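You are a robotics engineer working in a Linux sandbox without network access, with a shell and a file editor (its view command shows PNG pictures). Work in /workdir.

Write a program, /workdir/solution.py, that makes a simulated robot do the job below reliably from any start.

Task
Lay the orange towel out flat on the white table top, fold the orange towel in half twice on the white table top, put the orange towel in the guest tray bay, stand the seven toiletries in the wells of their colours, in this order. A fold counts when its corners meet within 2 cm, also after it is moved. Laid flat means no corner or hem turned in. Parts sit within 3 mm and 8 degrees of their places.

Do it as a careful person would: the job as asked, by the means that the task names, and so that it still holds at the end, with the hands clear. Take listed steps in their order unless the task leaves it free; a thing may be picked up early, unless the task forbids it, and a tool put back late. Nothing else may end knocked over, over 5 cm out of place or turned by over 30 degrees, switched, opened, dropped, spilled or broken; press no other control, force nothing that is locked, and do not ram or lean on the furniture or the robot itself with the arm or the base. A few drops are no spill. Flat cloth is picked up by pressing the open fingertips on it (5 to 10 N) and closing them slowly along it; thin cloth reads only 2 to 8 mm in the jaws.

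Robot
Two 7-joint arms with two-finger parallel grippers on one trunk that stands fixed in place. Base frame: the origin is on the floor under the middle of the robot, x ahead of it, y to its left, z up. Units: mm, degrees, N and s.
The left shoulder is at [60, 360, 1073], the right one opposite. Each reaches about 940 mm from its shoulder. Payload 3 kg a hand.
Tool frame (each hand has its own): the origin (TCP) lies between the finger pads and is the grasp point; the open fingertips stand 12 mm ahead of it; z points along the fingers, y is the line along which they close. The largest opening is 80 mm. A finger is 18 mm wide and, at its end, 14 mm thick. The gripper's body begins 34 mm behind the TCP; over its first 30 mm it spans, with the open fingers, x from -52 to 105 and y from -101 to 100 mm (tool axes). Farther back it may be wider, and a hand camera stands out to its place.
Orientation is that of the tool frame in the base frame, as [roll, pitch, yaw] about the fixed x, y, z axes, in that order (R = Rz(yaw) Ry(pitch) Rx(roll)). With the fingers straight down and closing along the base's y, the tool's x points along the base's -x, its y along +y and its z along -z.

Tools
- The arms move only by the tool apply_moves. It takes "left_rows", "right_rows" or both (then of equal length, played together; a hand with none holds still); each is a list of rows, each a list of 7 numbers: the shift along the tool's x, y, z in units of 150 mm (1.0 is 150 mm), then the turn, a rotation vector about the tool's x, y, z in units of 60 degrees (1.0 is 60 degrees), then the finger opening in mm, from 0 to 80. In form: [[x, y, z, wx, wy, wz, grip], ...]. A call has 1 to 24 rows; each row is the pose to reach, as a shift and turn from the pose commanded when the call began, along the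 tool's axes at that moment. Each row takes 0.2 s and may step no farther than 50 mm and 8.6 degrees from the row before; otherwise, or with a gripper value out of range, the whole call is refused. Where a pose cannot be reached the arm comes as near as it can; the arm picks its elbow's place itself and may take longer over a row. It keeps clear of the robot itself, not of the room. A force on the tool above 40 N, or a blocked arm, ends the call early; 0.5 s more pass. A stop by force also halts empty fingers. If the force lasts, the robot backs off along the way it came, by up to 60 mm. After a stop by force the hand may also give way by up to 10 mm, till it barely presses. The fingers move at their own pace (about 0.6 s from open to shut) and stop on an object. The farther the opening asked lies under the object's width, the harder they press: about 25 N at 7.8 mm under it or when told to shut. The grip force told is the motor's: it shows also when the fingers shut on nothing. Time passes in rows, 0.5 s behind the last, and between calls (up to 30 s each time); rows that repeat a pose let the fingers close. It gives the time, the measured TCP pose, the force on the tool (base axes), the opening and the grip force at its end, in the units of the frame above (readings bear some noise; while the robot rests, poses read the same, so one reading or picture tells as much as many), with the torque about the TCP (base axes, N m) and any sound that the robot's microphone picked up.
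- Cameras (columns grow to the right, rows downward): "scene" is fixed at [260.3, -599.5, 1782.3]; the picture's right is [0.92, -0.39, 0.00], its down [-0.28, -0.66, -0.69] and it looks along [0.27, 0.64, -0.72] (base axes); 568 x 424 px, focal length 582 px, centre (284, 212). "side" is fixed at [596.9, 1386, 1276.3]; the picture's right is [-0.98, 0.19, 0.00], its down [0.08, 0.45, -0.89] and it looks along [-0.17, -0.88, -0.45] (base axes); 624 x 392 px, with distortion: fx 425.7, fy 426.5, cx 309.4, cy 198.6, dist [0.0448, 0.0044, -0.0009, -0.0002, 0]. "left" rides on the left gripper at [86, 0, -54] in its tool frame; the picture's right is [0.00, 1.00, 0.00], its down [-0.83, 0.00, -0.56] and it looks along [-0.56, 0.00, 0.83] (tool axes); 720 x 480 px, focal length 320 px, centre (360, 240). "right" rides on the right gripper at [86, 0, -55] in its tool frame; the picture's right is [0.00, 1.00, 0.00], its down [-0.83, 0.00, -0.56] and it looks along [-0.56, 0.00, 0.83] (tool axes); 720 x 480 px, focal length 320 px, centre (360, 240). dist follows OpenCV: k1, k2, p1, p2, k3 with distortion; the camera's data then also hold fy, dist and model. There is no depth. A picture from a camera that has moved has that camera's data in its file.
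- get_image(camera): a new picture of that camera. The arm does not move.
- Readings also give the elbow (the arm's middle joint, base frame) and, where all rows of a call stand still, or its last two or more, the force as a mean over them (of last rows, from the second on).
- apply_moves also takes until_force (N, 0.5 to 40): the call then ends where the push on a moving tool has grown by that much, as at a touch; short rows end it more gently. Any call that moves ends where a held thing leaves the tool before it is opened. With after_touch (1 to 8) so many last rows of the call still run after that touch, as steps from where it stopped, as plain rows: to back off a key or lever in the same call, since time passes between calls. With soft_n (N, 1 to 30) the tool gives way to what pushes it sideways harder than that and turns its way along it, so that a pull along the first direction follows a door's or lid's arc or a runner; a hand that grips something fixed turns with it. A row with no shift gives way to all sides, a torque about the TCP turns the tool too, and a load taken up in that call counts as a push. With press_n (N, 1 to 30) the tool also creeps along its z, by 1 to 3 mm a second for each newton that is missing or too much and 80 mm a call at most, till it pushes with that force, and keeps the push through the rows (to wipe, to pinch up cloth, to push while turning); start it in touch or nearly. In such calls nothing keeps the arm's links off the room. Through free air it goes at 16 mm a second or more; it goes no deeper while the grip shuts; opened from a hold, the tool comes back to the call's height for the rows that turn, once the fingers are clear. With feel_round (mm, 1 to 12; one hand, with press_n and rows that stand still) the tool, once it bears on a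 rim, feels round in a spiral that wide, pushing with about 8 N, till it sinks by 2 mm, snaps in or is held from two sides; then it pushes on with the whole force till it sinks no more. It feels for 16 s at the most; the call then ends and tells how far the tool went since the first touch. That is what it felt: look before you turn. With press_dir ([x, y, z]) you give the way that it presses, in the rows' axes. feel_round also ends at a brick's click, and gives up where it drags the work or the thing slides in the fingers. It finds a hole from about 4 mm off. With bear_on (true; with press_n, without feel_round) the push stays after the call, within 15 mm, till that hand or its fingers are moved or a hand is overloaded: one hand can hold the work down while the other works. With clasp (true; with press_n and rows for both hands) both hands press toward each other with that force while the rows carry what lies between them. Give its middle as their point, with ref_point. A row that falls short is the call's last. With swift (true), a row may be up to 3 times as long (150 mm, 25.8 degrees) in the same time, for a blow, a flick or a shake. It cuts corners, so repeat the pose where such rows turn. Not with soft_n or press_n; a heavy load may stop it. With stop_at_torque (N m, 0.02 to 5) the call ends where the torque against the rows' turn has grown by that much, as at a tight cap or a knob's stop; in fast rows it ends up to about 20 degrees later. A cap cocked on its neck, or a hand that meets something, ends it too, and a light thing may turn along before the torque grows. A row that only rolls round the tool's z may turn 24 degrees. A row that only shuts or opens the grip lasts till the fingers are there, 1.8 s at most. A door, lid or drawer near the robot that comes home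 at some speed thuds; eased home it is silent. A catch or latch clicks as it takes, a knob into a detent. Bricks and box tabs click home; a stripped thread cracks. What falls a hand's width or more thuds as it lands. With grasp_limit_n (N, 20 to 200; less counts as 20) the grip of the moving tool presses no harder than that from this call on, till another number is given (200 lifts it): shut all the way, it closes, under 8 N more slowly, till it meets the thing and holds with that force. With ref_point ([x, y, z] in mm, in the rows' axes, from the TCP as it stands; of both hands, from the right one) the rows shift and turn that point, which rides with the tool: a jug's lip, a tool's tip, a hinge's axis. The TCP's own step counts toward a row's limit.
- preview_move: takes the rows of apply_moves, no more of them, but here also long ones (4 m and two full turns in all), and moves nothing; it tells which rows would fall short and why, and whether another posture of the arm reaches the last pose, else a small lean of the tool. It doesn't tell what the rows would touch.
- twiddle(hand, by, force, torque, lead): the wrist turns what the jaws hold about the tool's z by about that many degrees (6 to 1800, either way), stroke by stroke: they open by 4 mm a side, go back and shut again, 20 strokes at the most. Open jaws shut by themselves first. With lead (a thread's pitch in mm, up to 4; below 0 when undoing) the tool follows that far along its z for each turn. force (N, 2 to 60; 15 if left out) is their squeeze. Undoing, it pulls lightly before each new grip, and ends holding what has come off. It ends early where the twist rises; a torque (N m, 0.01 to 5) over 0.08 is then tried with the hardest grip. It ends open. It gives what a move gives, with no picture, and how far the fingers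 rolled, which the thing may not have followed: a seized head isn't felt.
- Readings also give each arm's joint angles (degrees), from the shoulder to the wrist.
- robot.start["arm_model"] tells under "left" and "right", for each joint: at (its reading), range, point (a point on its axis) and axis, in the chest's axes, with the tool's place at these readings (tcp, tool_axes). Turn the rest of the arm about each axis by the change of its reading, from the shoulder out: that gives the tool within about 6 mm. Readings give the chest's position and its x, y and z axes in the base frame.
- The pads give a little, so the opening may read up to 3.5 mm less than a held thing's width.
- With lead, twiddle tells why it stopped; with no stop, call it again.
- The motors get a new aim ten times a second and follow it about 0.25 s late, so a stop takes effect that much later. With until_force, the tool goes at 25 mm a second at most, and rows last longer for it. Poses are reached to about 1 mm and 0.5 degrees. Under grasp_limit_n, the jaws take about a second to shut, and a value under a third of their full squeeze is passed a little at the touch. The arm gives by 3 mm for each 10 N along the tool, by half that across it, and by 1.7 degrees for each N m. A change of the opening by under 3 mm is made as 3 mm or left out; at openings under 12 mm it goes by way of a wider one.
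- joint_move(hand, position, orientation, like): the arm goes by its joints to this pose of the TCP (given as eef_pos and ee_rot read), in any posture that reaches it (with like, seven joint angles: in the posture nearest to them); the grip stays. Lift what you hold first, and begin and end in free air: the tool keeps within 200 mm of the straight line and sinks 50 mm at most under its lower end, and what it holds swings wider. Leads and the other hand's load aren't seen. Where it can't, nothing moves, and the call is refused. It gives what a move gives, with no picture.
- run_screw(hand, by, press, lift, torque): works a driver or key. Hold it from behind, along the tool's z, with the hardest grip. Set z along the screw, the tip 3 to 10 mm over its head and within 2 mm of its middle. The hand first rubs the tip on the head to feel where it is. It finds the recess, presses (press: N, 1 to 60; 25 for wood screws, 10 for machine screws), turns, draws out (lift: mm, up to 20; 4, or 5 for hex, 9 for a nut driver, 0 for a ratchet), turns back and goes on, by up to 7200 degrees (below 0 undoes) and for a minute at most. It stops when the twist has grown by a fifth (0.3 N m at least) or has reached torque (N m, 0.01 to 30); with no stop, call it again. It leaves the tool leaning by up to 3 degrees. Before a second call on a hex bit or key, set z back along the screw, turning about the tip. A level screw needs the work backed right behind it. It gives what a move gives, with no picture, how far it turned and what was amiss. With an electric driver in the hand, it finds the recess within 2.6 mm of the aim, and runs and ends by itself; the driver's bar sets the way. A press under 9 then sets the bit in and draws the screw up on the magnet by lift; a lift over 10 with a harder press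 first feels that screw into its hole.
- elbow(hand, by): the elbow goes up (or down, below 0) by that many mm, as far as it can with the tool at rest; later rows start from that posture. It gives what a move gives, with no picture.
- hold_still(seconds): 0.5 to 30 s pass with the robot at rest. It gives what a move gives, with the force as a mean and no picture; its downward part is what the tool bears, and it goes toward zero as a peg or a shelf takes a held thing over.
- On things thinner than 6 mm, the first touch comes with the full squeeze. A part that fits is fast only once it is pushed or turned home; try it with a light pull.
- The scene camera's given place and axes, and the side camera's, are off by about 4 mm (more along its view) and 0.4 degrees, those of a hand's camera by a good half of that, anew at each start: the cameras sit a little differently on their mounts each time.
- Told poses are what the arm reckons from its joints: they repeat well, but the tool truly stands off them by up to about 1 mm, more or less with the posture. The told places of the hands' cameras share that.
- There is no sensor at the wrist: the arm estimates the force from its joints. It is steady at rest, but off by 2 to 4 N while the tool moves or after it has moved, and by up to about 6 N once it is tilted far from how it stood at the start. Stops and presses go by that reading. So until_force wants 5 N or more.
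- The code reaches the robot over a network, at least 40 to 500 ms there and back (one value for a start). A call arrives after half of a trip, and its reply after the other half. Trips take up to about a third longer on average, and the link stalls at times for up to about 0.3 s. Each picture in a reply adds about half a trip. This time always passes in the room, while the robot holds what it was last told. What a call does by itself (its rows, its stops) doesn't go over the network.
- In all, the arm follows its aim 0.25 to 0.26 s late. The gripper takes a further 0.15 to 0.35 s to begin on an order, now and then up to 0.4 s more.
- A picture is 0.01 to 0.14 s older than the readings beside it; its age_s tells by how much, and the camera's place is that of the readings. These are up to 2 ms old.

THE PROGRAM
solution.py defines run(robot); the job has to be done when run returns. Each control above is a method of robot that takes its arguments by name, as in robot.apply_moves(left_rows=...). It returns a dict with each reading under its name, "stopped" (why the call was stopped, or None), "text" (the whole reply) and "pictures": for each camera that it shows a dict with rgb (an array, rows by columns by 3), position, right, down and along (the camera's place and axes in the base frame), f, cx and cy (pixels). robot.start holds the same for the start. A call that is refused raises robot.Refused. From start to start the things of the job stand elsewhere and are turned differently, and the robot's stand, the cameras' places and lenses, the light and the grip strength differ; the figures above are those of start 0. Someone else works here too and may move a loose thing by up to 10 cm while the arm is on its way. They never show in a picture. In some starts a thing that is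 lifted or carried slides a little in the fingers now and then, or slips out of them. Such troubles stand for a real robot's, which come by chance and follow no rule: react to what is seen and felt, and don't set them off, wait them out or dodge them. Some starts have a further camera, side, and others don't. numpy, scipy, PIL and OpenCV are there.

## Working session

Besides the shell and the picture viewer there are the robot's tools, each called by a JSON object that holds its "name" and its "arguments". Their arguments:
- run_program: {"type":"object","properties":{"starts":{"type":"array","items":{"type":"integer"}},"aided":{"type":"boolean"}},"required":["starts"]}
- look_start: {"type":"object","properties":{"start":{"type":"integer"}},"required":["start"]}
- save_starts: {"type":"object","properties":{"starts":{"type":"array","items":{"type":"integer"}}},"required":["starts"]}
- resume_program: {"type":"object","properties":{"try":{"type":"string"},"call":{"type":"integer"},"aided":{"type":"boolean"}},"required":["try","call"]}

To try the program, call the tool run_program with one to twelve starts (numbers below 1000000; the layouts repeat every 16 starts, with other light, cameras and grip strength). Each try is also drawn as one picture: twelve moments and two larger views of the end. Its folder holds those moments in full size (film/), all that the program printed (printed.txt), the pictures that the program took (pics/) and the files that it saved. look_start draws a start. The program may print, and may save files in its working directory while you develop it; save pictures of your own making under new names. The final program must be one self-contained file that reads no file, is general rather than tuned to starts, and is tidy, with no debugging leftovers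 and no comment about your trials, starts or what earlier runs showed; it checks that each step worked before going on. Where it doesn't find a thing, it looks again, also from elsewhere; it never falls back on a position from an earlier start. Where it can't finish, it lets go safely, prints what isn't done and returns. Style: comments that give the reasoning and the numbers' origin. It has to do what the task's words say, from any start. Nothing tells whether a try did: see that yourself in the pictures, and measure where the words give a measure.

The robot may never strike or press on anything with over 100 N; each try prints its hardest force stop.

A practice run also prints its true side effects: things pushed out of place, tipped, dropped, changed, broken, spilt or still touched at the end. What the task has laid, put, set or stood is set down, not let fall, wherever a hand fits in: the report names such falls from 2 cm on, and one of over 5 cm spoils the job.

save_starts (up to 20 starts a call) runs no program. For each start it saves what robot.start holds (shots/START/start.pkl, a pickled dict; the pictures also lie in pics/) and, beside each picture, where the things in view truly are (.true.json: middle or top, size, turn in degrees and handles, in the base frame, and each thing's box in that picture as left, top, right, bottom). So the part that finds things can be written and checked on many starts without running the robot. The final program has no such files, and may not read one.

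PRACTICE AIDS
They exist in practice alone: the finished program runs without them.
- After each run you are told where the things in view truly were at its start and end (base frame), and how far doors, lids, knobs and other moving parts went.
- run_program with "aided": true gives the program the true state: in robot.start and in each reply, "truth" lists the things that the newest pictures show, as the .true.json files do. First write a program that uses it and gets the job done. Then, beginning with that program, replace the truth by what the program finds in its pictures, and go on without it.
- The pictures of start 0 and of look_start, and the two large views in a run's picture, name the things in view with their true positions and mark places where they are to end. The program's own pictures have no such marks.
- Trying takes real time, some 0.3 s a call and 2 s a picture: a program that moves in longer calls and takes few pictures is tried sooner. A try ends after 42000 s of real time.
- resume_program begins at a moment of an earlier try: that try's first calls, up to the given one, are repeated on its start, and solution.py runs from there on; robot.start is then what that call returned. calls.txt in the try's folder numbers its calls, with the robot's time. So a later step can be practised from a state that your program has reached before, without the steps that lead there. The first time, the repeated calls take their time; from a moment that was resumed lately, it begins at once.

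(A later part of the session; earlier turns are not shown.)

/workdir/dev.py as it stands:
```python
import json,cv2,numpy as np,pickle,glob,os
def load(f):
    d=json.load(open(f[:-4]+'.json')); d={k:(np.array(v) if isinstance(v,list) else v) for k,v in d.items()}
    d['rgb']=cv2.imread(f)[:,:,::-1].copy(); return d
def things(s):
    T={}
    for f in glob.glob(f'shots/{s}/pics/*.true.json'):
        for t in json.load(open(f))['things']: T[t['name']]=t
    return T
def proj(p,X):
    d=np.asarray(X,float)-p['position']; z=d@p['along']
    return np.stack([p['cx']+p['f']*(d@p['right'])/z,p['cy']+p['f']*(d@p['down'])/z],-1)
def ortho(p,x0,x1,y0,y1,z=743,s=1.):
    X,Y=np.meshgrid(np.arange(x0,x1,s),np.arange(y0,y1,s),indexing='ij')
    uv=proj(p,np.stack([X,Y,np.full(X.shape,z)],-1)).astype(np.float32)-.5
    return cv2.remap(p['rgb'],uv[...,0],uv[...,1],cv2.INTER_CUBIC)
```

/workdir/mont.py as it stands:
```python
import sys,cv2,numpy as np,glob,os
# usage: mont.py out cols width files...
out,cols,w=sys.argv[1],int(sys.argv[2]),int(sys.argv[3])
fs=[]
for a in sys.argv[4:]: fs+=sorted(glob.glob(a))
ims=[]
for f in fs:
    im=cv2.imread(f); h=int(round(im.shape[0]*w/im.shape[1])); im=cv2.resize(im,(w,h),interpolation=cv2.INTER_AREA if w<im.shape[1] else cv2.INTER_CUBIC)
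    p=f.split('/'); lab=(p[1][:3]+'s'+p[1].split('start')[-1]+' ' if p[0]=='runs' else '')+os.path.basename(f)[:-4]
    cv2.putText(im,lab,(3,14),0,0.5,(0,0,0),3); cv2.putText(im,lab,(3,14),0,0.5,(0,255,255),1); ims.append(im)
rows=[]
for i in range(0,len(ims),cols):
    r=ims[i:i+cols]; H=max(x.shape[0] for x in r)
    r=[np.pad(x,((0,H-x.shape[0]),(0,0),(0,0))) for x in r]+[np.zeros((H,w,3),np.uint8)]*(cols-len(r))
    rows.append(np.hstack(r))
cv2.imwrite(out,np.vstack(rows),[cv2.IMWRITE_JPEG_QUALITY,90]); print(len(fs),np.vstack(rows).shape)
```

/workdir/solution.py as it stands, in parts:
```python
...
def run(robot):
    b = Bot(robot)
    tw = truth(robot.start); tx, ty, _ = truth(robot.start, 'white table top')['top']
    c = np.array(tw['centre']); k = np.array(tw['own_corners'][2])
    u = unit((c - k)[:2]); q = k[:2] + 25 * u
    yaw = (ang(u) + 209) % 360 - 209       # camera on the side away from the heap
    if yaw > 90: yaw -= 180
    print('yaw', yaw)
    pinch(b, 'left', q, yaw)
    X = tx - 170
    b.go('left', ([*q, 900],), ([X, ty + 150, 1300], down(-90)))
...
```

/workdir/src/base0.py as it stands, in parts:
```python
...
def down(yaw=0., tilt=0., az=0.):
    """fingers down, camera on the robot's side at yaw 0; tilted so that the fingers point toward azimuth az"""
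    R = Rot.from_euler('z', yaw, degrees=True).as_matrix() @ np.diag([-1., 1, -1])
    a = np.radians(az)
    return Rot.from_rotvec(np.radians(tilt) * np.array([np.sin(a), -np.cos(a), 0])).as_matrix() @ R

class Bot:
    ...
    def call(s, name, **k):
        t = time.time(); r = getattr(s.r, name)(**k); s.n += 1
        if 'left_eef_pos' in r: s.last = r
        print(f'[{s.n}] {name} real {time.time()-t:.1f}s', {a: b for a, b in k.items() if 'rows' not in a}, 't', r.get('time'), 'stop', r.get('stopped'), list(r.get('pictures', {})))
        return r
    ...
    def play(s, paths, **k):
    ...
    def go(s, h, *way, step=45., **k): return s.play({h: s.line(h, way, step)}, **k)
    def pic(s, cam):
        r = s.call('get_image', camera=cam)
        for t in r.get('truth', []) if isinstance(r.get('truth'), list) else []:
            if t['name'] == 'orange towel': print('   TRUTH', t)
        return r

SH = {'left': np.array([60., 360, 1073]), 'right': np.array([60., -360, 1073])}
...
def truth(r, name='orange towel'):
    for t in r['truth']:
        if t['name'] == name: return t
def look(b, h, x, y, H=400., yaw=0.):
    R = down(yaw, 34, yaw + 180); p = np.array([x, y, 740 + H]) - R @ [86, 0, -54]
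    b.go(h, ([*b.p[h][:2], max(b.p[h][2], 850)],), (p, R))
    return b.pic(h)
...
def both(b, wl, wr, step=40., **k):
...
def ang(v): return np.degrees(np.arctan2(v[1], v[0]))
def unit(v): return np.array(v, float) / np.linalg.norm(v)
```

```bash
cd /workdir; cat > src/see0.py <<'E'

from scipy import ndimage as ndi
def project(p, X):
    d = np.asarray(X, float) - p['position']; z = np.maximum(d @ p['along'], 1e-3)
    return np.stack([p['cx'] + p['f'] * (d @ p['right']) / z, p['cy'] + p['f'] * (d @ p['down']) / z], -1)
def balanced(p):
    im = p['rgb'].astype(np.float32); s = im[::4, ::4].reshape(-1, 3)
    v = s.max(1); sat = 1 - s.min(1) / (v + 1)
    w = np.median(s[(sat < .25) & (v >= np.percentile(v[sat < .25], 50))], 0)
    return im / w
class Top:
    def __init__(s, p, box, z=743.):
        s.o = np.array([box[0], box[2]], float)
        X, Y = np.meshgrid(np.arange(box[0], box[1], 1.), np.arange(box[2], box[3], 1.), indexing='ij')
        uv = project(p, np.stack([X, Y, np.full(X.shape, z)], -1)).astype(np.float32) - .5
        s.im = cv2.remap(balanced(p).astype(np.float32), uv[..., 0], uv[..., 1], cv2.INTER_LINEAR)
        hsv = cv2.cvtColor(cv2.GaussianBlur(s.im, (0, 0), .8), cv2.COLOR_RGB2HSV)
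        m = ((hsv[..., 0] > 10) & (hsv[..., 0] < 29) & (hsv[..., 1] > .3)).astype(np.uint8)
        m = cv2.morphologyEx(m, cv2.MORPH_OPEN, np.ones((3, 3)))
        lab, n = ndi.label(m); s.mask = ndi.binary_fill_holes(lab == 1 + np.argmax(np.bincount(lab.ravel())[1:]))
        c = max(cv2.findContours(s.mask.astype(np.uint8), cv2.RETR_EXTERNAL, cv2.CHAIN_APPROX_NONE)[0], key=len)[:, 0, ::-1].astype(float)
        c = ndi.gaussian_filter1d(c, 1.2, axis=0, mode='wrap'); c = np.vstack([c, c[:1]])
        if np.sum(c[:-1, 0] * c[1:, 1] - c[1:, 0] * c[:-1, 1]) < 0: c = c[::-1]
        t = np.r_[0, np.cumsum(np.linalg.norm(np.diff(c, axis=0), axis=1))]; q = np.arange(0, t[-1], 1.)
        s.c = np.stack([np.interp(q, t, c[:, 0]), np.interp(q, t, c[:, 1])], 1) + s.o
        s.area = s.mask.sum(); s.centre = np.argwhere(s.mask).mean(0) + s.o
    def corners(s, arm=35):
        c = s.c; n = len(c); a = np.roll(c, arm, 0) - c; b = np.roll(c, -arm, 0) - c
        an = np.degrees(np.arctan2(b[:, 0] * a[:, 1] - b[:, 1] * a[:, 0], (a * b).sum(1))) % 360
        out = []
        for i in np.nonzero((an == ndi.minimum_filter1d(an, 41, mode='wrap')) & (an < 135))[0]:
            ua, ub = unit(a[i]), unit(b[i])
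            out.append(dict(i=i, p=c[i], angle=an[i], u=unit(ua + ub), ua=ua, ub=ub))
        return out
    def edge(s, p, q):
        """share of the line p-q along which a step in brightness runs"""
        L = np.linalg.norm(q - p); u = (q - p) / L; nn = np.array([-u[1], u[0]])
        t = np.arange(20, L - 20, 1.); o = np.arange(-30, 31, 1.)
        P = (p + t[:, None, None] * u + o[None, :, None] * nn - s.o).astype(np.float32)
        g = np.log(cv2.remap(s.im[..., 0] + s.im[..., 2], P[..., 1], P[..., 0], cv2.INTER_LINEAR) + .02)
        g = np.abs(ndi.gaussian_filter(g, (5, 1.2), order=(0, 1)))
        acc = np.zeros(len(o)); 
        for row in np.minimum(g[::4] / .03, 1): acc = ndi.maximum_filter1d(acc, 3) + row
        return acc.max() / len(g[::4])
    def draw(s, name, pts=()):
        im = np.ascontiguousarray(np.clip(s.im * 200, 0, 255).astype(np.uint8)[..., ::-1])
        for k in s.corners():
            v = tuple((k['p'] - s.o)[::-1].astype(int).tolist()); cv2.circle(im, v, 6, (0, 255, 0), 1); cv2.putText(im, '%.0f' % k['angle'], v, 0, .5, (255, 0, 0))
        for q in pts: cv2.circle(im, tuple((np.array(q[:2]) - s.o)[::-1].astype(int).tolist()), 2, (255, 0, 255), -1)
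        cv2.imwrite(name, im)
E
cat > t1.py <<'E'
from dev import *
exec(open('src/base0.py').read()); exec(open('src/see0.py').read())
import itertools
for s in (8,1,5):
    tx,ty,_=things(s)['white table top']['top']
    for f in ('012_right','026_left'):
        T=Top(load(f'runs/004_start{s}/pics/{f}.png'),(tx-330,tx+100,ty-130,ty+588))
        K=T.corners(); print(s,f,T.area,[(k['p'].round().tolist(),round(k['angle'])) for k in K])
        for a,b in itertools.combinations(K,2):
            d=np.linalg.norm(a['p']-b['p'])
            if d>420: print('    ',a['p'].round(),b['p'].round(),round(d),round(T.edge(a['p'],b['p']),2))
        T.draw(f'v/t_{s}_{f}.png')
E
python3 t1.py; python3 mont.py v/m.jpg 2 718 'v/t_*.png'
```

```text
8 012_right 63768 [([465.0, -66.0], 66), ([587.0, 74.0], 91), ([448.0, 502.0], 17), ([349.0, 389.0], 117)]
     [465. -66.] [448. 502.] 568 0.57
     [465. -66.] [349. 389.] 469 0.78
     [587.  74.] [448. 502.] 449 0.96
8 026_left 55024 [([403.0, 129.0], 64), ([598.0, 185.0], 97), ([567.0, 468.0], 87), ([298.0, 478.0], 50)]
1 012_right 76725 [([539.0, -71.0], 96), ([588.0, -39.0], 133), ([474.0, 509.0], 40), ([388.0, 396.0], 104)]
     [539. -71.] [474. 509.] 583 0.46
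     [539. -71.] [388. 396.] 491 0.68
     [588. -39.] [474. 509.] 560 0.52
     [588. -39.] [388. 396.] 479 0.37
1 026_left 82071 [([367.0, -63.0], 63), ([628.0, 85.0], 96), ([606.0, 346.0], 98), ([388.0, 492.0], 68)]
     [367. -63.] [606. 346.] 474 0.48
     [367. -63.] [388. 492.] 555 0.95
     [628.  85.] [388. 492.] 472 0.99
5 012_right 72798 [([357.0, 42.0], 92), ([537.0, 309.0], 104), ([392.0, 605.0], 52), ([319.0, 407.0], 128)]
     [357.  42.] [392. 605.] 564 0.61
5 026_left 85762 [([284.0, 40.0], 81), ([535.0, 189.0], 99), ([485.0, 451.0], 98), ([285.0, 591.0], 88)]
     [284.  40.] [485. 451.] 457 0.46
     [284.  40.] [285. 591.] 550 0.99
     [535. 189.] [285. 591.] 473 1.0
6 (1290, 1436, 3)
```

View /workdir/v/m.jpg

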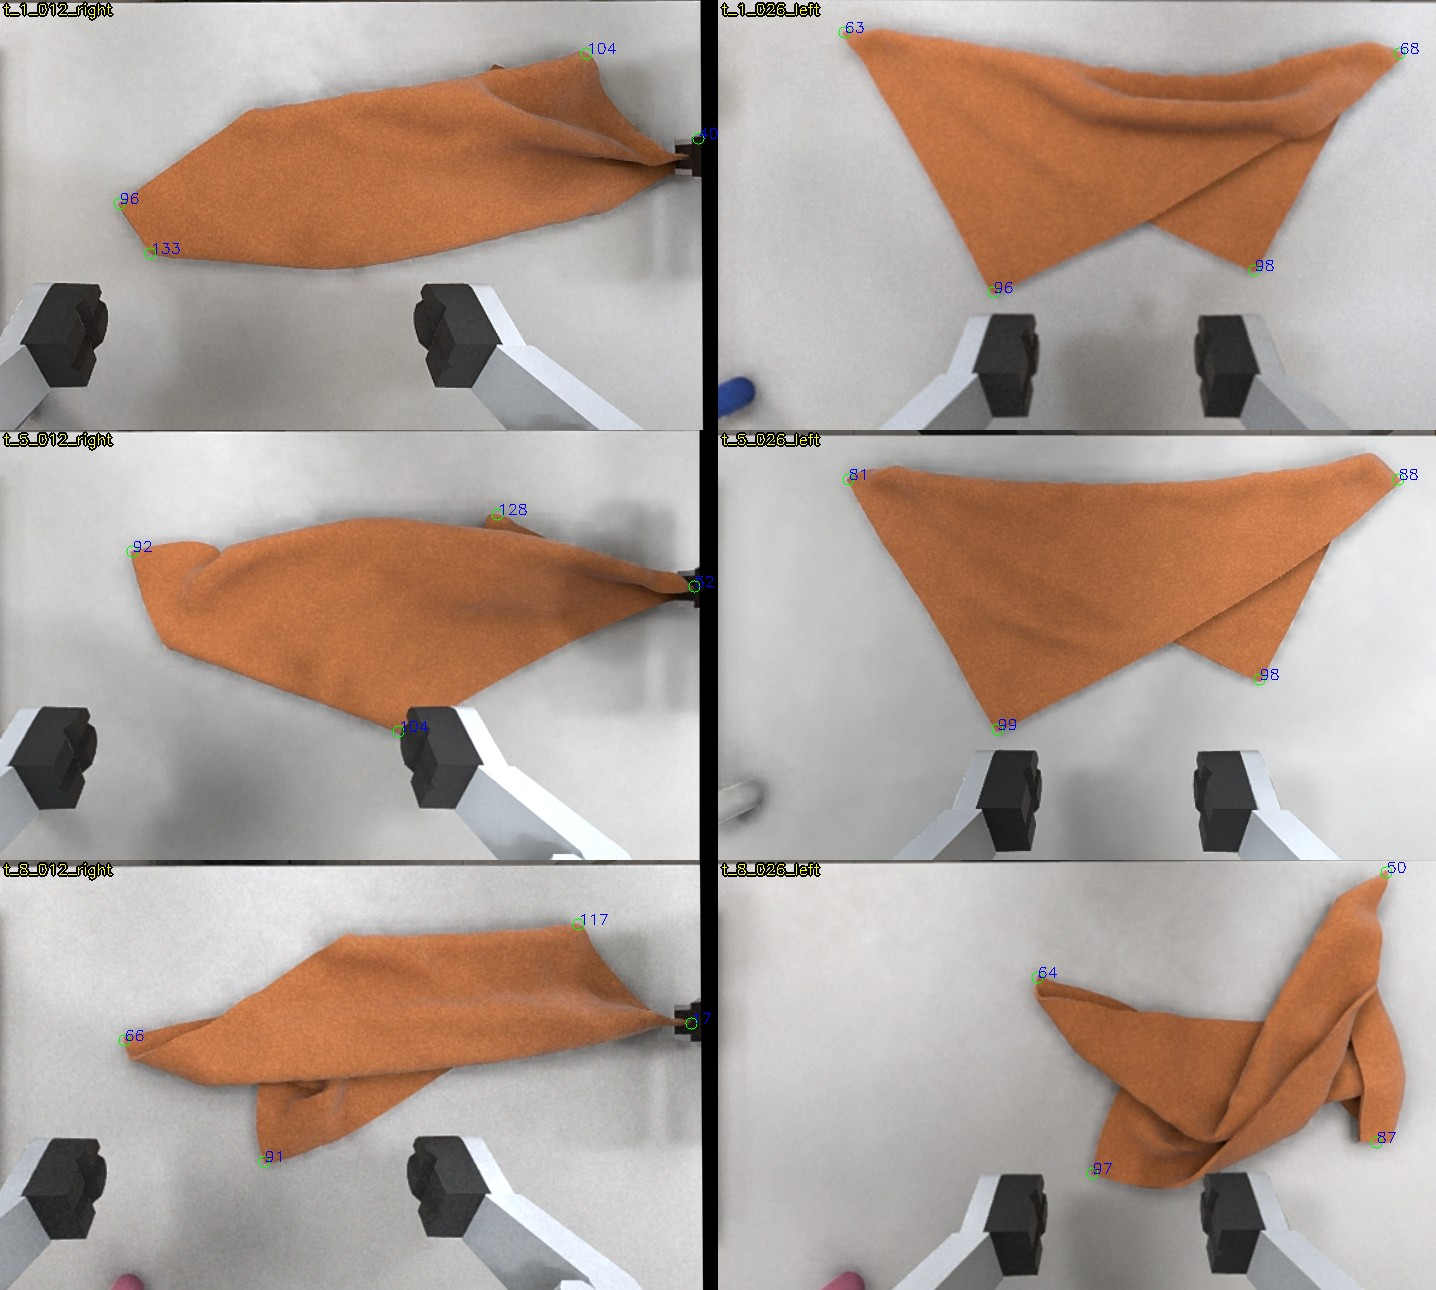

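```bash
cd /workdir; cat > src/exp1.py <<'E'

import itertools
def wrap(a, mid=0.): return (a - mid + 180) % 360 - 180 + mid
def pose_for(h, p, yaw):
    d = np.array(p, float) - SH[h]; az = ang(d)
    for tilt in sorted(range(-40, 61, 2), key=abs):
        R = down(yaw, tilt, az); w = d - 207 * R[:, 2]
        u = w - (w @ R[:, 2]) * R[:, 2]
        if 235 < np.linalg.norm(w - 88 * unit(u)) < 700: break
    return R
def yaw_for(h, p, yaw):
    az = ang(np.array(p[:2]) - SH[h][:2]); mid = az + (-30 if h == 'left' else 30)
    return min((wrap(yaw, mid), wrap(yaw + 180, mid)), key=lambda y: abs(y - mid))
def pinch2(b, h, q, yaw, w=40., z=755.5, n=7, R=None):
    R = pose_for(h, [q[0], q[1], z], yaw) if R is None else R
    b.go(h, ([q[0], q[1], z + 70], R, w), ([q[0], q[1], z + 8], R, w), ([q[0], q[1], z + 1], R, w))
    b.play({h: [(b.p[h], b.R[h], g) for g in (w, w, w, 0, 0)]}, press_n=n)
def view(b, h, x, y, tx, ty, name, H=430):
    r = look(b, h, x, y, H)
    T = Top(r['pictures'][h], (tx - 330, tx + 150, ty - 130, ty + 588))
    T.draw(name + '.png', truth(r)['own_corners'])
    print(name, T.area, [(k['p'].round().tolist(), round(k['angle'])) for k in T.corners()])
    return T
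E
cat src/base0.py src/see0.py src/exp1.py > solution.py; cat >> solution.py <<'E'

def run(robot):
    b = Bot(robot) if 'left_eef_pos' in robot.start else None
    if b is None:
        robot.start = robot.hold_still(seconds=.5); b = Bot(robot)
    tx, ty = 565, 40
    b.go('left', (None, None, 0))
    T = view(b, 'left', tx - 150, ty + 270, tx, ty, 'a')
    K = T.corners()
    A, B = max(((a, c) for a, c in itertools.combinations(K, 2) if 430 < np.linalg.norm(a['p'] - c['p']) < 510), key=lambda e: T.edge(e[0]['p'], e[1]['p']))
    if A['p'][1] < B['p'][1]: A, B = B, A
    for h, k in (('left', A), ('right', B)):
        q = k['p'] + 25 * k['u']; pinch2(b, h, q, yaw_for(h, q, ang(k['u'])))
    D = 440; yl, yr = ty + 280 + D / 2, ty + 280 - D / 2
    def W(x, z, yaw=90): return [([x, yl, z], pose_for('left', [x, yl, z], -yaw))], [([x, yr, z], pose_for('right', [x, yr, z], yaw))]
    def seq(*ws): return sum((w[0] for w in ws), []), sum((w[1] for w in ws), [])
    both(b, [([*b.p['left'][:2], 900],)], [([*b.p['right'][:2], 900],)])
    both(b, *seq(W(tx - 100, 1070), W(tx + 60, 1070)))
    b.call('hold_still', seconds=1)
    b.pic('side'); b.pic('scene')
    both(b, *seq(W(tx + 50, 1020), W(tx, 990), W(tx - 220, 790, 65), W(tx - 265, 762, 45)), step=30)
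    both(b, [(None, None, 30)] * 3 + [([tx - 265, yl, 860],)], [(None, None, 30)] * 3 + [([tx - 265, yr, 860],)])
    b.go('right', ([400, -150, 1000], down(0)))
    b.go('left', (None, None, 0))
    T = view(b, 'left', tx - 150, ty + 270, tx, ty, 'b')
    b.call('hold_still', seconds=.5)
E
```

```text
(no output)
```

{"name": "resume_program", "arguments": {"try": "004_start5", "call": 19, "aided": true}}

```text
start 5: the program crashed; ended at 73 s after 10 calls; force stops 0; side effects: gt towel is still touched; picture: runs/005_start5/film.png
truly, at the start (base frame, mm): orange towel middle [497.0, 103.0, 764.0], its own corners [[428.0, 78.0, 743.0], [514.0, -4.0, 743.0], [567.0, 233.0, 743.0], [391.0, 96.0, 743.0]], 24% lying open; white table top top [565.0, 40.0, 740.0], turned -90.0 degrees; guest tray bay top [440.0, -218.0, 746.0], turned -90.0 degrees; green shampoo miniature middle [753.0, -338.0, 782.0], turned -30.0 degrees; yellow conditioner miniature middle [803.0, -104.0, 782.0], turned -153.0 degrees; blue shower gel miniature middle [732.0, 40.0, 777.0], turned 66.0 degrees; pink body lotion miniature middle [702.0, -223.0, 777.0], turned -153.0 degrees; purple bath foam miniature middle [773.0, -182.0, 785.0], turned -51.0 degrees; white hand wash miniature middle [596.0, -59.0, 779.0], turned -47.0 degrees; red face cream pot middle [818.0, -257.0, 765.0], turned 159.0 degrees; bamboo guest tray middle [440.0, -250.0, 753.0], turned -90.0 degrees; hand towel middle [832.0, -6.0, 965.0], its own corners [[837.0, -146.0, 828.0], [844.0, 135.0, 835.0], [824.0, 127.0, 853.0], [824.0, -144.0, 859.0]], 8% lying open
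truly, at the end (base frame, mm): orange towel middle [436.0, 361.0, 874.0], its own corners [[409.0, 123.0, 743.0], [498.0, 151.0, 957.0], [363.0, 537.0, 990.0], [433.0, 587.0, 783.0]], 24% lying open; white table top top [565.0, 40.0, 740.0], turned -90.0 degrees; guest tray bay top [440.0, -218.0, 746.0], turned -90.0 degrees; green shampoo miniature middle [753.0, -338.0, 782.0], turned -30.0 degrees; yellow conditioner miniature middle [803.0, -104.0, 782.0], turned -153.0 degrees; blue shower gel miniature middle [732.0, 40.0, 777.0], turned 66.0 degrees; pink body lotion miniature middle [702.0, -223.0, 777.0], turned -153.0 degrees; purple bath foam miniature middle [773.0, -182.0, 785.0], turned -51.0 degrees; white hand wash miniature middle [596.0, -59.0, 779.0], turned -47.0 degrees; red face cream pot middle [818.0, -257.0, 765.0], turned 159.0 degrees; folded pyjama top middle [487.0, 793.0, 771.0], turned -89.0 degrees; folded pyjama top middle [490.0, 798.0, 750.0], turned -91.0 degrees; hand towel middle [832.0, -6.0, 965.0], its own corners [[837.0, -146.0, 828.0], [844.0, 135.0, 835.0], [824.0, 127.0, 853.0], [824.0, -144.0, 859.0]], 8% lying open
2.0, 743.0], [484.0, 451.0, 743.0]], 'lies_open': 0.61}
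a 85468 [([284.0, 40.0], 80), ([535.0, 189.0], 100), ([485.0, 451.0], 98), ([284.0, 590.0], 89)]
[4] apply_moves real 4.0s {} t 55.6 stop None []
     left [284.5, 563.9, 757.7] [-179.9, 0.0, -88.7] F [0.1, -0.5, 3.9] gap 40.0 0.6 [-43.5, 16.7, -8.4, 166.7, -37.4, -4.1, 77.0]
[5] apply_moves real 12.8s {'press_n': 7} t 58.8 stop None []
     left [284.8, 564.3, 756.9] [-180.0, -0.2, -88.4] F [0.6, -0.3, 7.5] gap 5.2 36.5 [-44.0, 16.8, -7.9, 166.6, -37.0, -4.0, 77.0]
[6] apply_moves real 21.3s {} t 64.0 stop None []
     right [511.2, 196.3, 756.3] [180.0, 0.0, -16.4] F [-2.2, -1.2, 2.7] gap 40.0 0.1 [29.5, 59.6, 27.7, 80.5, -32.7, 47.9, -96.0]
[7] apply_moves real 11.7s {'press_n': 7} t 66.6 stop None []
     right [511.4, 198.1, 755.6] [-179.7, -0.3, -15.9] F [-0.1, -0.1, 7.6] gap 3.6 36.5 [29.7, 59.8, 27.6, 80.5, -33.0, 47.5, -96.1]
[8] apply_moves real 11.6s {} t 69.1 stop None []
     left [285.4, 564.8, 898.1] [180.0, 0.1, -88.5] F [1.2, -2.9, 1.7] gap 5.0 36.0 [-64.2, -25.0, 28.4, 172.2, 22.0, 31.9, 34.5]
     right [511.8, 197.4, 895.7] [180.0, -0.3, -16.0] F [-0.9, 1.7, -0.5] gap 3.4 35.9 [26.0, 46.1, 33.0, 83.7, -27.7, 58.3, -98.4]
[9] apply_moves real 18.7s {} t 72.4 stop None []
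     left [390.7, 548.2, 996.3] [180.0, -0.1, 13.9] F [1.3, -5.9, -0.4] gap 5.4 35.6 [-103.8, -66.7, 68.1, 149.5, 59.9, 80.3, 118.6]
     right [484.5, 140.3, 996.9] [179.7, -0.2, -60.1] F [-1.0, 3.7, -0.6] gap 2.5 35.8 [23.0, 25.9, 31.0, 98.0, -15.1, 60.6, -60.9]
Traceback (most recent call last):
  File "solution.py", line 182, in run
    both(b, *seq(W(tx - 100, 1070), W(tx + 60, 1070)))
    ~~~~^^^^^^^^^^^^^^^^^^^^^^^^^^^^^^^^^^^^^^^^^^^^^^
  File "solution.py", line 89, in both
    return b.play(P, **k)
           ~~~~~~^^^^^^^^
  File "solution.py", line 35, in play
    r = s.call('apply_moves', **a, **k)
  File "solution.py", line 21, in call
    t = time.time(); r = getattr(s.r, name)(**k); s.n += 1
                         ~~~~~~~~~~~~~~~~~~^^^^^
Refused: row 1 steps farther than a row can; nothing moved
```

```bash
cd /workdir; cat > src/base1.py <<'E'
import time, json, pickle, itertools
import numpy as np, cv2
from scipy import ndimage as ndi
from scipy.spatial.transform import Rotation as Rot
HANDS = ('left', 'right')
SH = {'left': np.array([60., 360, 1073]), 'right': np.array([60., -360, 1073])}
def ang(v): return np.degrees(np.arctan2(v[1], v[0]))
def unit(v): return np.array(v, float) / np.linalg.norm(v)
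def dirv(a): return np.array([np.cos(np.radians(a)), np.sin(np.radians(a))])
def wrap(a, mid=0.): return (a - mid + 180) % 360 - 180 + mid
# pose = [x, y, z, yaw, lean_x, lean_y, grip]; lean: where the fingers point, in degrees from straight down
def axes(P):
    return Rot.from_rotvec([P[5], -P[4], 0], degrees=True).as_matrix() @ Rot.from_euler('z', P[3], degrees=True).as_matrix() @ np.diag([-1., 1, -1])
def pose_of(r, h):
    R = Rot.from_euler('xyz', r[h + '_ee_rot'], degrees=True).as_matrix(); z = R[:, 2]; p = np.array(r[h + '_eef_pos'])
    s = np.hypot(z[0], z[1]); lean = z[:2] / max(s, 1e-9) * np.degrees(np.arctan2(s, -z[2]))
    x = Rot.from_rotvec([-lean[1], lean[0], 0], degrees=True).apply(R[:, 0])
    return np.array([*p, wrap(ang(-x), mid_yaw(h, p)), *lean, 0.])
def mid_yaw(h, p): return ang(np.array(p[:2]) - SH[h][:2]) + (-45 if h == 'left' else 45)
def lean_for(h, p):
    d = np.array(p[:3], float) - SH[h]; u = unit(d[:2])
    for t in sorted(range(-40, 61, 2), key=abs):
        z = np.array([*(np.sin(np.radians(t)) * u), -np.cos(np.radians(t))]); w = d - 207 * z
        if 235 < np.linalg.norm(w - 88 * unit(w - (w @ z) * z)) < 700: break
    return t * u
def yaw_for(h, p, yaw):
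    return wrap(yaw, mid_yaw(h, p)) if abs(wrap(yaw - mid_yaw(h, p))) < 140 else wrap(yaw + 180, mid_yaw(h, p))
class Bot:
    def __init__(s, robot):
        s.r = robot; s.last = robot.start if 'left_eef_pos' in robot.start else robot.hold_still(seconds=.5); s.n = 0; s.P = {}
        for h in HANDS:
            s.P[h] = pose_of(s.last, h); g = s.last[h + '_finger_gap']
            s.P[h][6] = 0 if s.last[h + '_gripper_force'] > 10 else min(80, max(0, round(g)))
    def sync(s, h):
        g = s.P[h][6]; s.P[h] = pose_of(s.last, h); s.P[h][6] = g
    def call(s, name, **k):
        t = time.time(); r = getattr(s.r, name)(**k); s.n += 1
        if 'left_eef_pos' in r: s.last = r
        print(f'[{s.n}] {name} {time.time()-t:.0f}s', {a: b for a, b in k.items() if 'rows' not in a}, 't', r.get('time'), r.get('stopped') or '')
        return r
    def state(s, h):
        r = s.last
        print('    ', h, pose_of(r, h)[:6].round(1).tolist(), 'F', r[h + '_ft_force'], 'gap', r[h + '_finger_gap'], r[h + '_gripper_force'], np.round(r[h+'_joint angles']).astype(int).tolist())
    def to(s, h, xy=None, z=None, yaw=None, lean=None, g=None, P=None):
        P = (s.P[h] if P is None else P).copy()
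        if xy is not None: P[:2] = xy[:2]
        if z is not None: P[2] = z
        if yaw is not None: P[3] = yaw
        if g is not None: P[6] = g
        if lean is not None: P[4:6] = lean
        elif xy is not None or z is not None: P[4:6] = lean_for(h, P)
        return P
    def move(s, ways, step=45., **k):
        """ways: hand -> list of dicts (arguments of to) or poses, of equal length"""
        rows = {h: [] for h in ways}; cur = {h: s.P[h] for h in ways}
        for i in range(len(next(iter(ways.values())))):
            new = {h: s.to(h, P=cur[h], **w[i]) if isinstance(w[i], dict) else np.array(w[i], float) for h, w in ways.items()}
            n = int(np.ceil(max(max(1, np.linalg.norm((new[h] - cur[h])[:3]) / step, np.linalg.norm((new[h] - cur[h])[3:6]) / 7.8) for h in ways)))
            for h in ways: rows[h] += [cur[h] + (new[h] - cur[h]) * j / n for j in range(1, n + 1)]
            cur = new
        for i in range(0, len(rows[h]), 24):
            a = {}
            for h, v in rows.items():
                R0 = axes(s.P[h])
                a[h + '_rows'] = [[*map(float, R0.T @ (P - s.P[h])[:3] / 150), *map(float, Rot.from_matrix(R0.T @ axes(P)).as_rotvec(degrees=True) / 60), float(np.clip(P[6], 0, 80))] for P in v[i:i + 24]]
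            r = s.call('apply_moves', **a, **k)
            for h, v in rows.items():
                s.P[h] = v[i:i + 24][-1].copy()
                if r['stopped'] or 'press_n' in k: s.sync(h)
                s.state(h)
            if r['stopped']: break
        return r
    def go(s, h, *way, step=45., **k): return s.move({h: list(way)}, step, **k)
    def pic(s, cam):
        r = s.call('get_image', camera=cam)
        for t in r.get('truth', []):
            if t['name'] == 'orange towel': print('   TRUTH', np.array(t['own_corners']).astype(int).tolist(), t['lies_open'], t['top_z'])
        return r
def truth(r, name='orange towel'):
    for t in r['truth']:
        if t['name'] == name: return t
def look(b, h, x, y, H=400., yaw=0.):
    P = np.array([0, 0, 0, yaw, *(-34 * dirv(yaw)), 0]); P[:3] = np.array([x, y, 740 + H]) - axes(P) @ [86, 0, -54]
    b.go(h, dict(z=max(b.P[h][2], 850)), P)
    return b.pic(h)
def view(b, h, x, y, tx, ty, name, H=430):
    r = look(b, h, x, y, H)
    T = Top(r['pictures'][h], (tx - 330, tx + 150, ty - 130, ty + 588))
    T.truth = np.array(truth(r)['own_corners'])
    T.draw(name + '.png', T.truth)
    print(name, T.area, [(k['p'].round().tolist(), round(k['angle'])) for k in T.corners()])
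    return T
def pinch(b, spots, w=40., z=755.5, n=7):
    b.move({h: [dict(xy=q, z=z + 70, yaw=yaw, g=w), dict(z=z + 8), dict(z=z + 1)] for h, (q, yaw) in spots.items()})
    b.move({h: [dict(g=g) for g in (w, w, w, 0, 0)] for h in spots}, press_n=n)
E
cat src/base1.py src/see0.py > solution.py; cat >> solution.py <<'E'

def run(robot):
    b = Bot(robot)
    tx, ty = 565, 40
    T = view(b, 'left', tx - 150, ty + 270, tx, ty, 'a')
    K = T.corners()
    A, B = max(((a, c) for a, c in itertools.combinations(K, 2) if 430 < np.linalg.norm(a['p'] - c['p']) < 510), key=lambda e: T.edge(e[0]['p'], e[1]['p']))
    if A['p'][1] < B['p'][1]: A, B = B, A
    pinch(b, {h: (k['p'] + 25 * k['u'], yaw_for(h, k['p'], ang(k['u']))) for h, k in (('left', A), ('right', B))})
    D = 440; Y = dict(left=ty + 280 + D / 2, right=ty + 280 - D / 2); S = dict(left=-1, right=1)
    def W(*pts): return {h: [dict(xy=(x, Y[h]), z=z, yaw=S[h] * yaw) for x, z, yaw in pts] for h in HANDS}
    b.move({h: [dict(z=900)] for h in HANDS})
    b.move(W((tx - 100, 1070, 90), (tx + 100, 1070, 90)))
    b.call('hold_still', seconds=1)
    b.pic('side'); b.pic('scene')
    b.move(W((tx + 90, 1020, 90), (tx + 40, 990, 90), (tx - 180, 790, 65), (tx - 225, 762, 45)), step=30)
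    b.move({h: [dict(g=30)] * 3 + [dict(z=860)] for h in HANDS})
    b.go('right', dict(xy=(400, -150), z=1000, yaw=0))
    T = view(b, 'left', tx - 130, ty + 270, tx, ty, 'b')
    b.call('hold_still', seconds=.5)
E
```

```text
(no output)
```

{"name": "resume_program", "arguments": {"try": "004_start5", "call": 19, "aided": true}}

```text
start 5: the program ran to its end; ended at 86 s after 16 calls; force stops 0; side effects: none; picture: runs/006_start5/film.png
truly, at the start (base frame, mm): orange towel middle [497.0, 103.0, 764.0], its own corners [[428.0, 78.0, 743.0], [514.0, -4.0, 743.0], [567.0, 233.0, 743.0], [391.0, 96.0, 743.0]], 24% lying open; white table top top [565.0, 40.0, 740.0], turned -90.0 degrees; guest tray bay top [440.0, -218.0, 746.0], turned -90.0 degrees; green shampoo miniature middle [753.0, -338.0, 782.0], turned -30.0 degrees; yellow conditioner miniature middle [803.0, -104.0, 782.0], turned -153.0 degrees; blue shower gel miniature middle [732.0, 40.0, 777.0], turned 66.0 degrees; pink body lotion miniature middle [702.0, -223.0, 777.0], turned -153.0 degrees; purple bath foam miniature middle [773.0, -182.0, 785.0], turned -51.0 degrees; white hand wash miniature middle [596.0, -59.0, 779.0], turned -47.0 degrees; red face cream pot middle [818.0, -257.0, 765.0], turned 159.0 degrees; bamboo guest tray middle [440.0, -250.0, 753.0], turned -90.0 degrees; hand towel middle [832.0, -6.0, 965.0], its own corners [[837.0, -146.0, 828.0], [844.0, 135.0, 835.0], [824.0, 127.0, 853.0], [824.0, -144.0, 859.0]], 8% lying open
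truly, at the end (base frame, mm): orange towel middle [521.0, 481.0, 755.0], its own corners [[382.0, 432.0, 748.0], [658.0, 319.0, 743.0], [357.0, 564.0, 751.0], [569.0, 555.0, 777.0]], 35% lying open; white table top top [565.0, 40.0, 740.0], turned -90.0 degrees; guest tray bay top [440.0, -218.0, 746.0], turned -90.0 degrees; green shampoo miniature middle [753.0, -338.0, 782.0], turned -30.0 degrees; yellow conditioner miniature middle [803.0, -104.0, 782.0], turned -153.0 degrees; blue shower gel miniature middle [732.0, 40.0, 777.0], turned 66.0 degrees; pink body lotion miniature middle [702.0, -223.0, 777.0], turned -153.0 degrees; purple bath foam miniature middle [773.0, -182.0, 785.0], turned -51.0 degrees; white hand wash miniature middle [596.0, -59.0, 779.0], turned -47.0 degrees; red face cream pot middle [818.0, -257.0, 765.0], turned 159.0 degrees; bamboo guest tray middle [440.0, -250.0, 753.0], turned -90.0 degrees
, 0.1, 0.0] F [0.6, -1.5, 2.9] gap 40.3 0.0 [-43, 16, 2, 169, 5, -5, -134]
     right [511.9, 196.7, 756.5, 164.6, 0.3, -0.2] F [0.0, -0.4, 2.2] gap 40.0 0.1 [30, 60, 28, 80, -33, 48, -97]
[5] apply_moves 22s {'press_n': 7} t 65.3 
     left [285.1, 563.9, 757.0, -88.9, 0.0, -0.1] F [1.5, -2.1, 6.4] gap 6.1 15.3 [-43, 16, 2, 169, 4, -5, -134]
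     right [512.0, 197.8, 755.9, 164.6, 0.3, 0.1] F [-3.9, -1.1, 7.0] gap 0.7 1.4 [30, 60, 28, 80, -33, 48, -97]
[6] apply_moves 6s {} t 66.6 stopped in row 3 (right hand): the held thing left the tool; the commanded pose is now the measured one
     left [284.6, 564.3, 835.9, -88.8, -2.4, -2.3] F [0.1, -1.2, 0.4] gap 5.0 36.1 [-38, -6, -5, 171, -1, 19, -130]
     right [512.1, 196.6, 833.7, 164.7, 0.2, -0.1] F [0.9, -1.9, -1.5] gap 0.2 0.0 [27, 52, 31, 84, -30, 53, -98]
[7] apply_moves 21s {} t 71.0 
     left [663.3, 540.5, 1071.4, -89.9, -0.0, -0.0] F [0.3, -1.0, 0.5] gap 5.0 36.0 [-23, 14, 7, 100, -2, 66, -105]
     right [663.9, 99.9, 1071.2, 89.9, 1.5, 1.4] F [0.2, -1.5, -0.6] gap 0.2 0.1 [25, 43, 22, 57, -15, 80, -47]
[8] hold_still 9s {'seconds': 1} t 72.6 
[9] get_image 1s {'camera': 'side'} t None 
   TRUTH [[392, 435, 744], [661, 310, 743], [670, 567, 1065], [651, 564, 863]] 0.33 1073.0
[10] get_image 1s {'camera': 'scene'} t None 
   TRUTH [[392, 435, 744], [661, 310, 743], [670, 567, 1065], [661, 565, 863]] 0.33 1073.0
[11] apply_moves 26s {} t 77.7 
     left [339.5, 539.9, 762.2, -44.9, -0.0, -0.0] F [0.6, 0.6, 1.3] gap 4.9 36.4 [-32, 16, 0, 165, 4, -1, -80]
     right [339.4, 100.4, 762.0, 44.9, 0.1, -0.1] F [-0.7, 0.9, 1.4] gap 0.2 0.0 [45, 33, 11, 127, -17, 22, 26]
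[12] apply_moves 10s {} t 79.9 
     left [339.6, 540.2, 859.4, -44.9, -0.1, -0.1] F [-0.1, -0.2, -0.9] gap 29.9 0.1 [-30, -9, -4, 168, -2, 20, -77]
     right [340.0, 100.2, 860.7, 44.9, 0.1, -0.1] F [1.0, 1.4, -0.9] gap 30.2 0.0 [41, 19, 17, 130, -10, 33, 21]
[13] apply_moves 3s {} t 81.9 
     right [399.5, -150.3, 999.5, -0.3, -0.1, 0.2] F [-0.1, -0.3, -0.6] gap 30.2 0.0 [25, -20, 7, 152, 4, 49, 29]
[14] apply_moves 2s {} t 84.3 
     left [476.0, 309.8, 1078.0, 0.1, -33.8, 0.2] F [-1.5, -1.9, -0.2] gap 0.0 28.5 [-18, -1, 23, 116, 3, 98, 5]
[15] get_image 1s {'camera': 'left'} t None 
   TRUTH [[382, 432, 748], [658, 319, 743], [357, 564, 751], [569, 555, 777]] 0.35 785.0
b 46068 [([386.0, 434.0], 84), ([563.0, 357.0], 129), ([667.0, 415.0], 105), ([597.0, 579.0], 118), ([357.0, 566.0], 85)]
[16] hold_still 1s {'seconds': 0.5} t 85.6
```

```bash
cd /workdir; python3 - <<'E'
s=open('solution.py').read()
s=s.replace("pinch(b, {h: (k['p'] + 25 * k['u'], yaw_for(h, k['p'], ang(k['u']))) for h, k in (('left', A), ('right', B))})",
"""for h, k in (('left', A), ('right', B)):
        pinch(b, {h: (k['p'] + 35 * k['u'], yaw_for(h, k['p'], ang(k['u'])))}, w=50); b.pic(h)""")
s=s.replace("D = 440","D = 425").replace("b.pic('side'); b.pic('scene')","b.pic('side'); b.pic('scene'); b.pic('left'); b.pic('right')")
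open('solution.py','w').write(s)
E
```

```text
(no output)
```

{"name": "resume_program", "arguments": {"try": "004_start5", "call": 19, "aided": true}}

```text
start 5: the program ran to its end; ended at 91 s after 22 calls; force stops 0; side effects: none; picture: runs/007_start5/film.png
truly, at the start (base frame, mm): orange towel middle [497.0, 103.0, 764.0], its own corners [[428.0, 78.0, 743.0], [514.0, -4.0, 743.0], [567.0, 233.0, 743.0], [391.0, 96.0, 743.0]], 24% lying open; white table top top [565.0, 40.0, 740.0], turned -90.0 degrees; guest tray bay top [440.0, -218.0, 746.0], turned -90.0 degrees; green shampoo miniature middle [753.0, -338.0, 782.0], turned -30.0 degrees; yellow conditioner miniature middle [803.0, -104.0, 782.0], turned -153.0 degrees; blue shower gel miniature middle [732.0, 40.0, 777.0], turned 66.0 degrees; pink body lotion miniature middle [702.0, -223.0, 777.0], turned -153.0 degrees; purple bath foam miniature middle [773.0, -182.0, 785.0], turned -51.0 degrees; white hand wash miniature middle [596.0, -59.0, 779.0], turned -47.0 degrees; red face cream pot middle [818.0, -257.0, 765.0], turned 159.0 degrees; bamboo guest tray middle [440.0, -250.0, 753.0], turned -90.0 degrees; hand towel middle [832.0, -6.0, 965.0], its own corners [[837.0, -146.0, 828.0], [844.0, 135.0, 835.0], [824.0, 127.0, 853.0], [824.0, -144.0, 859.0]], 8% lying open
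truly, at the end (base frame, mm): orange towel middle [445.0, 337.0, 746.0], its own corners [[584.0, 99.0, 745.0], [375.0, 132.0, 749.0], [345.0, 573.0, 756.0], [538.0, 570.0, 743.0]], 76% lying open; white table top top [565.0, 40.0, 740.0], turned -90.0 degrees; guest tray bay top [440.0, -218.0, 746.0], turned -90.0 degrees; green shampoo miniature middle [753.0, -338.0, 782.0], turned -30.0 degrees; yellow conditioner miniature middle [803.0, -104.0, 782.0], turned -153.0 degrees; blue shower gel miniature middle [732.0, 40.0, 777.0], turned 66.0 degrees; pink body lotion miniature middle [702.0, -223.0, 777.0], turned -153.0 degrees; purple bath foam miniature middle [773.0, -182.0, 785.0], turned -51.0 degrees; white hand wash miniature middle [596.0, -59.0, 779.0], turned -47.0 degrees; red face cream pot middle [818.0, -257.0, 765.0], turned 159.0 degrees; bamboo guest tray middle [440.0, -250.0, 753.0], turned -90.0 degrees
ss_n': 7} t 68.9 
     right [502.2, 201.0, 755.5, 164.8, 0.3, 0.4] F [0.0, 2.9, 7.9] gap 4.0 36.3 [30, 59, 28, 82, -33, 47, -96]
[9] get_image 1s {'camera': 'right'} t None 
   TRUTH [[316, 35, 743], [535, 195, 744], [287, 592, 761], [469, 454, 743]] 0.58 764.0
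[10] apply_moves 9s {} t 70.4 
     left [286.0, 553.7, 897.6, -88.9, -4.6, -3.7] F [1.3, -1.8, -0.5] gap 7.4 19.3 [-36, -22, -6, 170, -4, 38, -127]
     right [503.0, 200.4, 896.2, 164.5, -0.0, -0.5] F [-1.6, 0.4, -1.2] gap 3.8 35.9 [26, 46, 33, 84, -28, 59, -98]
[11] apply_moves 23s {} t 74.0 
     left [666.8, 529.6, 1067.3, -90.2, -0.6, -0.3] F [0.7, -3.8, -0.6] gap 7.4 19.0 [-22, 15, 8, 99, -2, 66, -104]
     right [664.2, 110.1, 1068.5, 89.8, 1.4, 0.8] F [-2.8, 4.9, -0.5] gap 3.4 35.8 [27, 46, 22, 52, -16, 82, -46]
[12] hold_still 9s {'seconds': 1} t 75.6 
[13] get_image 1s {'camera': 'side'} t None 
   TRUTH [[681, 96, 801], [685, 88, 1055], [671, 567, 1071], [645, 544, 853]] 0.18 1074.0
[14] get_image 1s {'camera': 'scene'} t None 
   TRUTH [[698, 96, 803], [685, 88, 1055], [671, 567, 1070], [661, 557, 856]] 0.19 1074.0
[15] get_image 1s {'camera': 'left'} t None 
   TRUTH [[692, 96, 802], [685, 88, 1055], [671, 567, 1071], [654, 558, 857]] 0.18 1074.0
[16] get_image 1s {'camera': 'right'} t None 
   TRUTH [[677, 96, 800], [685, 88, 1055], [671, 567, 1071], [636, 549, 856]] 0.17 1074.0
[17] apply_moves 22s {} t 80.2 
     left [340.8, 528.8, 761.7, -45.5, -0.1, -0.2] F [1.7, -11.2, 5.7] gap 7.6 19.7 [-30, 16, 1, 165, 6, -1, -81]
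     right [340.8, 110.4, 763.7, 44.9, -0.1, 0.1] F [1.7, 9.5, 1.0] gap 3.8 35.2 [45, 33, 12, 125, -17, 23, 26]
[18] apply_moves 14s {} t 84.3 
     left [341.2, 532.0, 857.5, -44.8, -0.4, -0.1] F [-0.4, -3.0, 0.9] gap 30.4 0.0 [-24, -9, -8, 169, -4, 20, -74]
     right [339.9, 107.2, 857.6, 44.5, -0.0, -0.7] F [0.3, 0.7, 0.5] gap 29.5 0.1 [42, 20, 17, 128, -11, 34, 22]
[19] apply_moves 2s {} t 86.3 
     right [398.3, -148.9, 999.5, -0.3, -0.3, -0.5] F [0.9, -1.7, -0.4] gap 29.5 0.0 [26, -20, 7, 151, 3, 49, 30]
[20] apply_moves 3s {} t 89.5 
     left [478.1, 309.9, 1074.2, 0.2, -34.4, -0.1] F [-0.6, 0.2, 0.2] gap 0.0 27.5 [-13, 0, 18, 116, 3, 98, 5]
[21] get_image 1s {'camera': 'left'} t None 
   TRUTH [[584, 99, 745], [375, 132, 749], [345, 573, 756], [538, 570, 743]] 0.76 771.0
b 105119 [([336.0, 121.0], 92), ([587.0, 98.0], 96), ([599.0, 241.0], 101), ([590.0, 378.0], 107), ([540.0, 569.0], 95), ([342.0, 579.0], 65)]
[22] hold_still 1s {'seconds': 0.5} t 90.8
```

```bash
cd /workdir; cat runs/007_start5/printed.txt | head -30; ls runs/007_start5/pics/*.png | tail -9; python3 mont.py v/m.jpg 3 600 $(ls runs/007_start5/pics/*.png | tail -7) runs/007_start5/b.png
```

```text
[1] apply_moves 2s {} t 52.3 
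     left [456.0, 309.3, 1077.3, 0.0, -34.0, 0.3] F [-0.4, -0.9, 1.2] gap 0.0 26.2 [-30, -5, 35, 120, 5, 98, 3]
[2] get_image 1s {'camera': 'left'} t None 
   TRUTH [[282, 40, 743], [533, 189, 743], [283, 592, 743], [484, 451, 743]] 0.61 760.0
a 85379 [([285.0, 40.0], 80), ([536.0, 190.0], 98), ([485.0, 452.0], 99), ([284.0, 590.0], 89)]
[3] apply_moves 4s {} t 56.1 
     left [285.3, 554.9, 757.2, -88.9, -0.2, -0.1] F [-1.2, -0.5, 4.3] gap 50.2 0.2 [-41, 16, 1, 170, 4, -5, -132]
[4] apply_moves 12s {'press_n': 7} t 58.9 
     left [285.9, 555.0, 756.4, -88.9, 0.3, 0.0] F [1.7, -0.6, 6.5] gap 7.6 20.4 [-42, 16, 2, 170, 3, -6, -132]
[5] get_image 1s {'camera': 'left'} t None 
   TRUTH [[288, 40, 743], [537, 202, 743], [286, 592, 761], [472, 460, 743]] 0.59 764.0
[6] apply_moves 26s {} t 64.5 
     right [502.8, 199.6, 763.8, 164.6, -0.0, -0.1] F [0.6, 0.5, 0.1] gap 49.0 0.1 [30, 58, 28, 82, -32, 48, -96]
[7] apply_moves 4s {} t 65.3 
     right [502.5, 199.0, 756.2, 164.5, -0.0, -0.1] F [-0.3, 0.0, 1.3] gap 49.0 0.1 [30, 59, 28, 82, -33, 48, -96]
[8] apply_moves 19s {'press_n': 7} t 68.9 
     right [502.2, 201.0, 755.5, 164.8, 0.3, 0.4] F [0.0, 2.9, 7.9] gap 4.0 36.3 [30, 59, 28, 82, -33, 47, -96]
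[9] get_image 1s {'camera': 'right'} t None 
   TRUTH [[316, 35, 743], [535, 195, 744], [287, 592, 761], [469, 454, 743]] 0.58 764.0
[10] apply_moves 9s {} t 70.4 
     left [286.0, 553.7, 897.6, -88.9, -4.6, -3.7] F [1.3, -1.8, -0.5] gap 7.4 19.3 [-36, -22, -6, 170, -4, 38, -127]
     right [503.0, 200.4, 896.2, 164.5, -0.0, -0.5] F [-1.6, 0.4, -1.2] gap 3.8 35.9 [26, 46, 33, 84, -28, 59, -98]
[11] apply_moves 23s {} t 74.0 
     left [666.8, 529.6, 1067.3, -90.2, -0.6, -0.3] F [0.7, -3.8, -0.6] gap 7.4 19.0 [-22, 15, 8, 99, -2, 66, -104]
     right [664.2, 110.1, 1068.5, 89.8, 1.4, 0.8] F [-2.8, 4.9, -0.5] gap 3.4 35.8 [27, 46, 22, 52, -16, 82, -46]
[12] hold_still 9s {'seconds': 1} t 75.6 
[13] get_image 1s {'camera': 'side'} t None 
   TRUTH [[681, 96, 801], [685, 88, 1055], [671, 567, 1071], [645, 544, 853]] 0.18 1074.0
[14] get_image 1s {'camera': 'scene'} t None 
   TRUTH [[698, 96, 803], [685, 88, 1055], [671, 567, 1070], [661, 557, 856]] 0.19 1074.0
runs/007_start5/pics/031_left.png
runs/007_start5/pics/035_left.png
runs/007_start5/pics/040_right.png
runs/007_start5/pics/046_side.png
runs/007_start5/pics/047_scene.png
runs/007_start5/pics/048_left.png
runs/007_start5/pics/049_right.png
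runs/007_start5/pics/056_left.png
8 (1249, 1800, 3)
```

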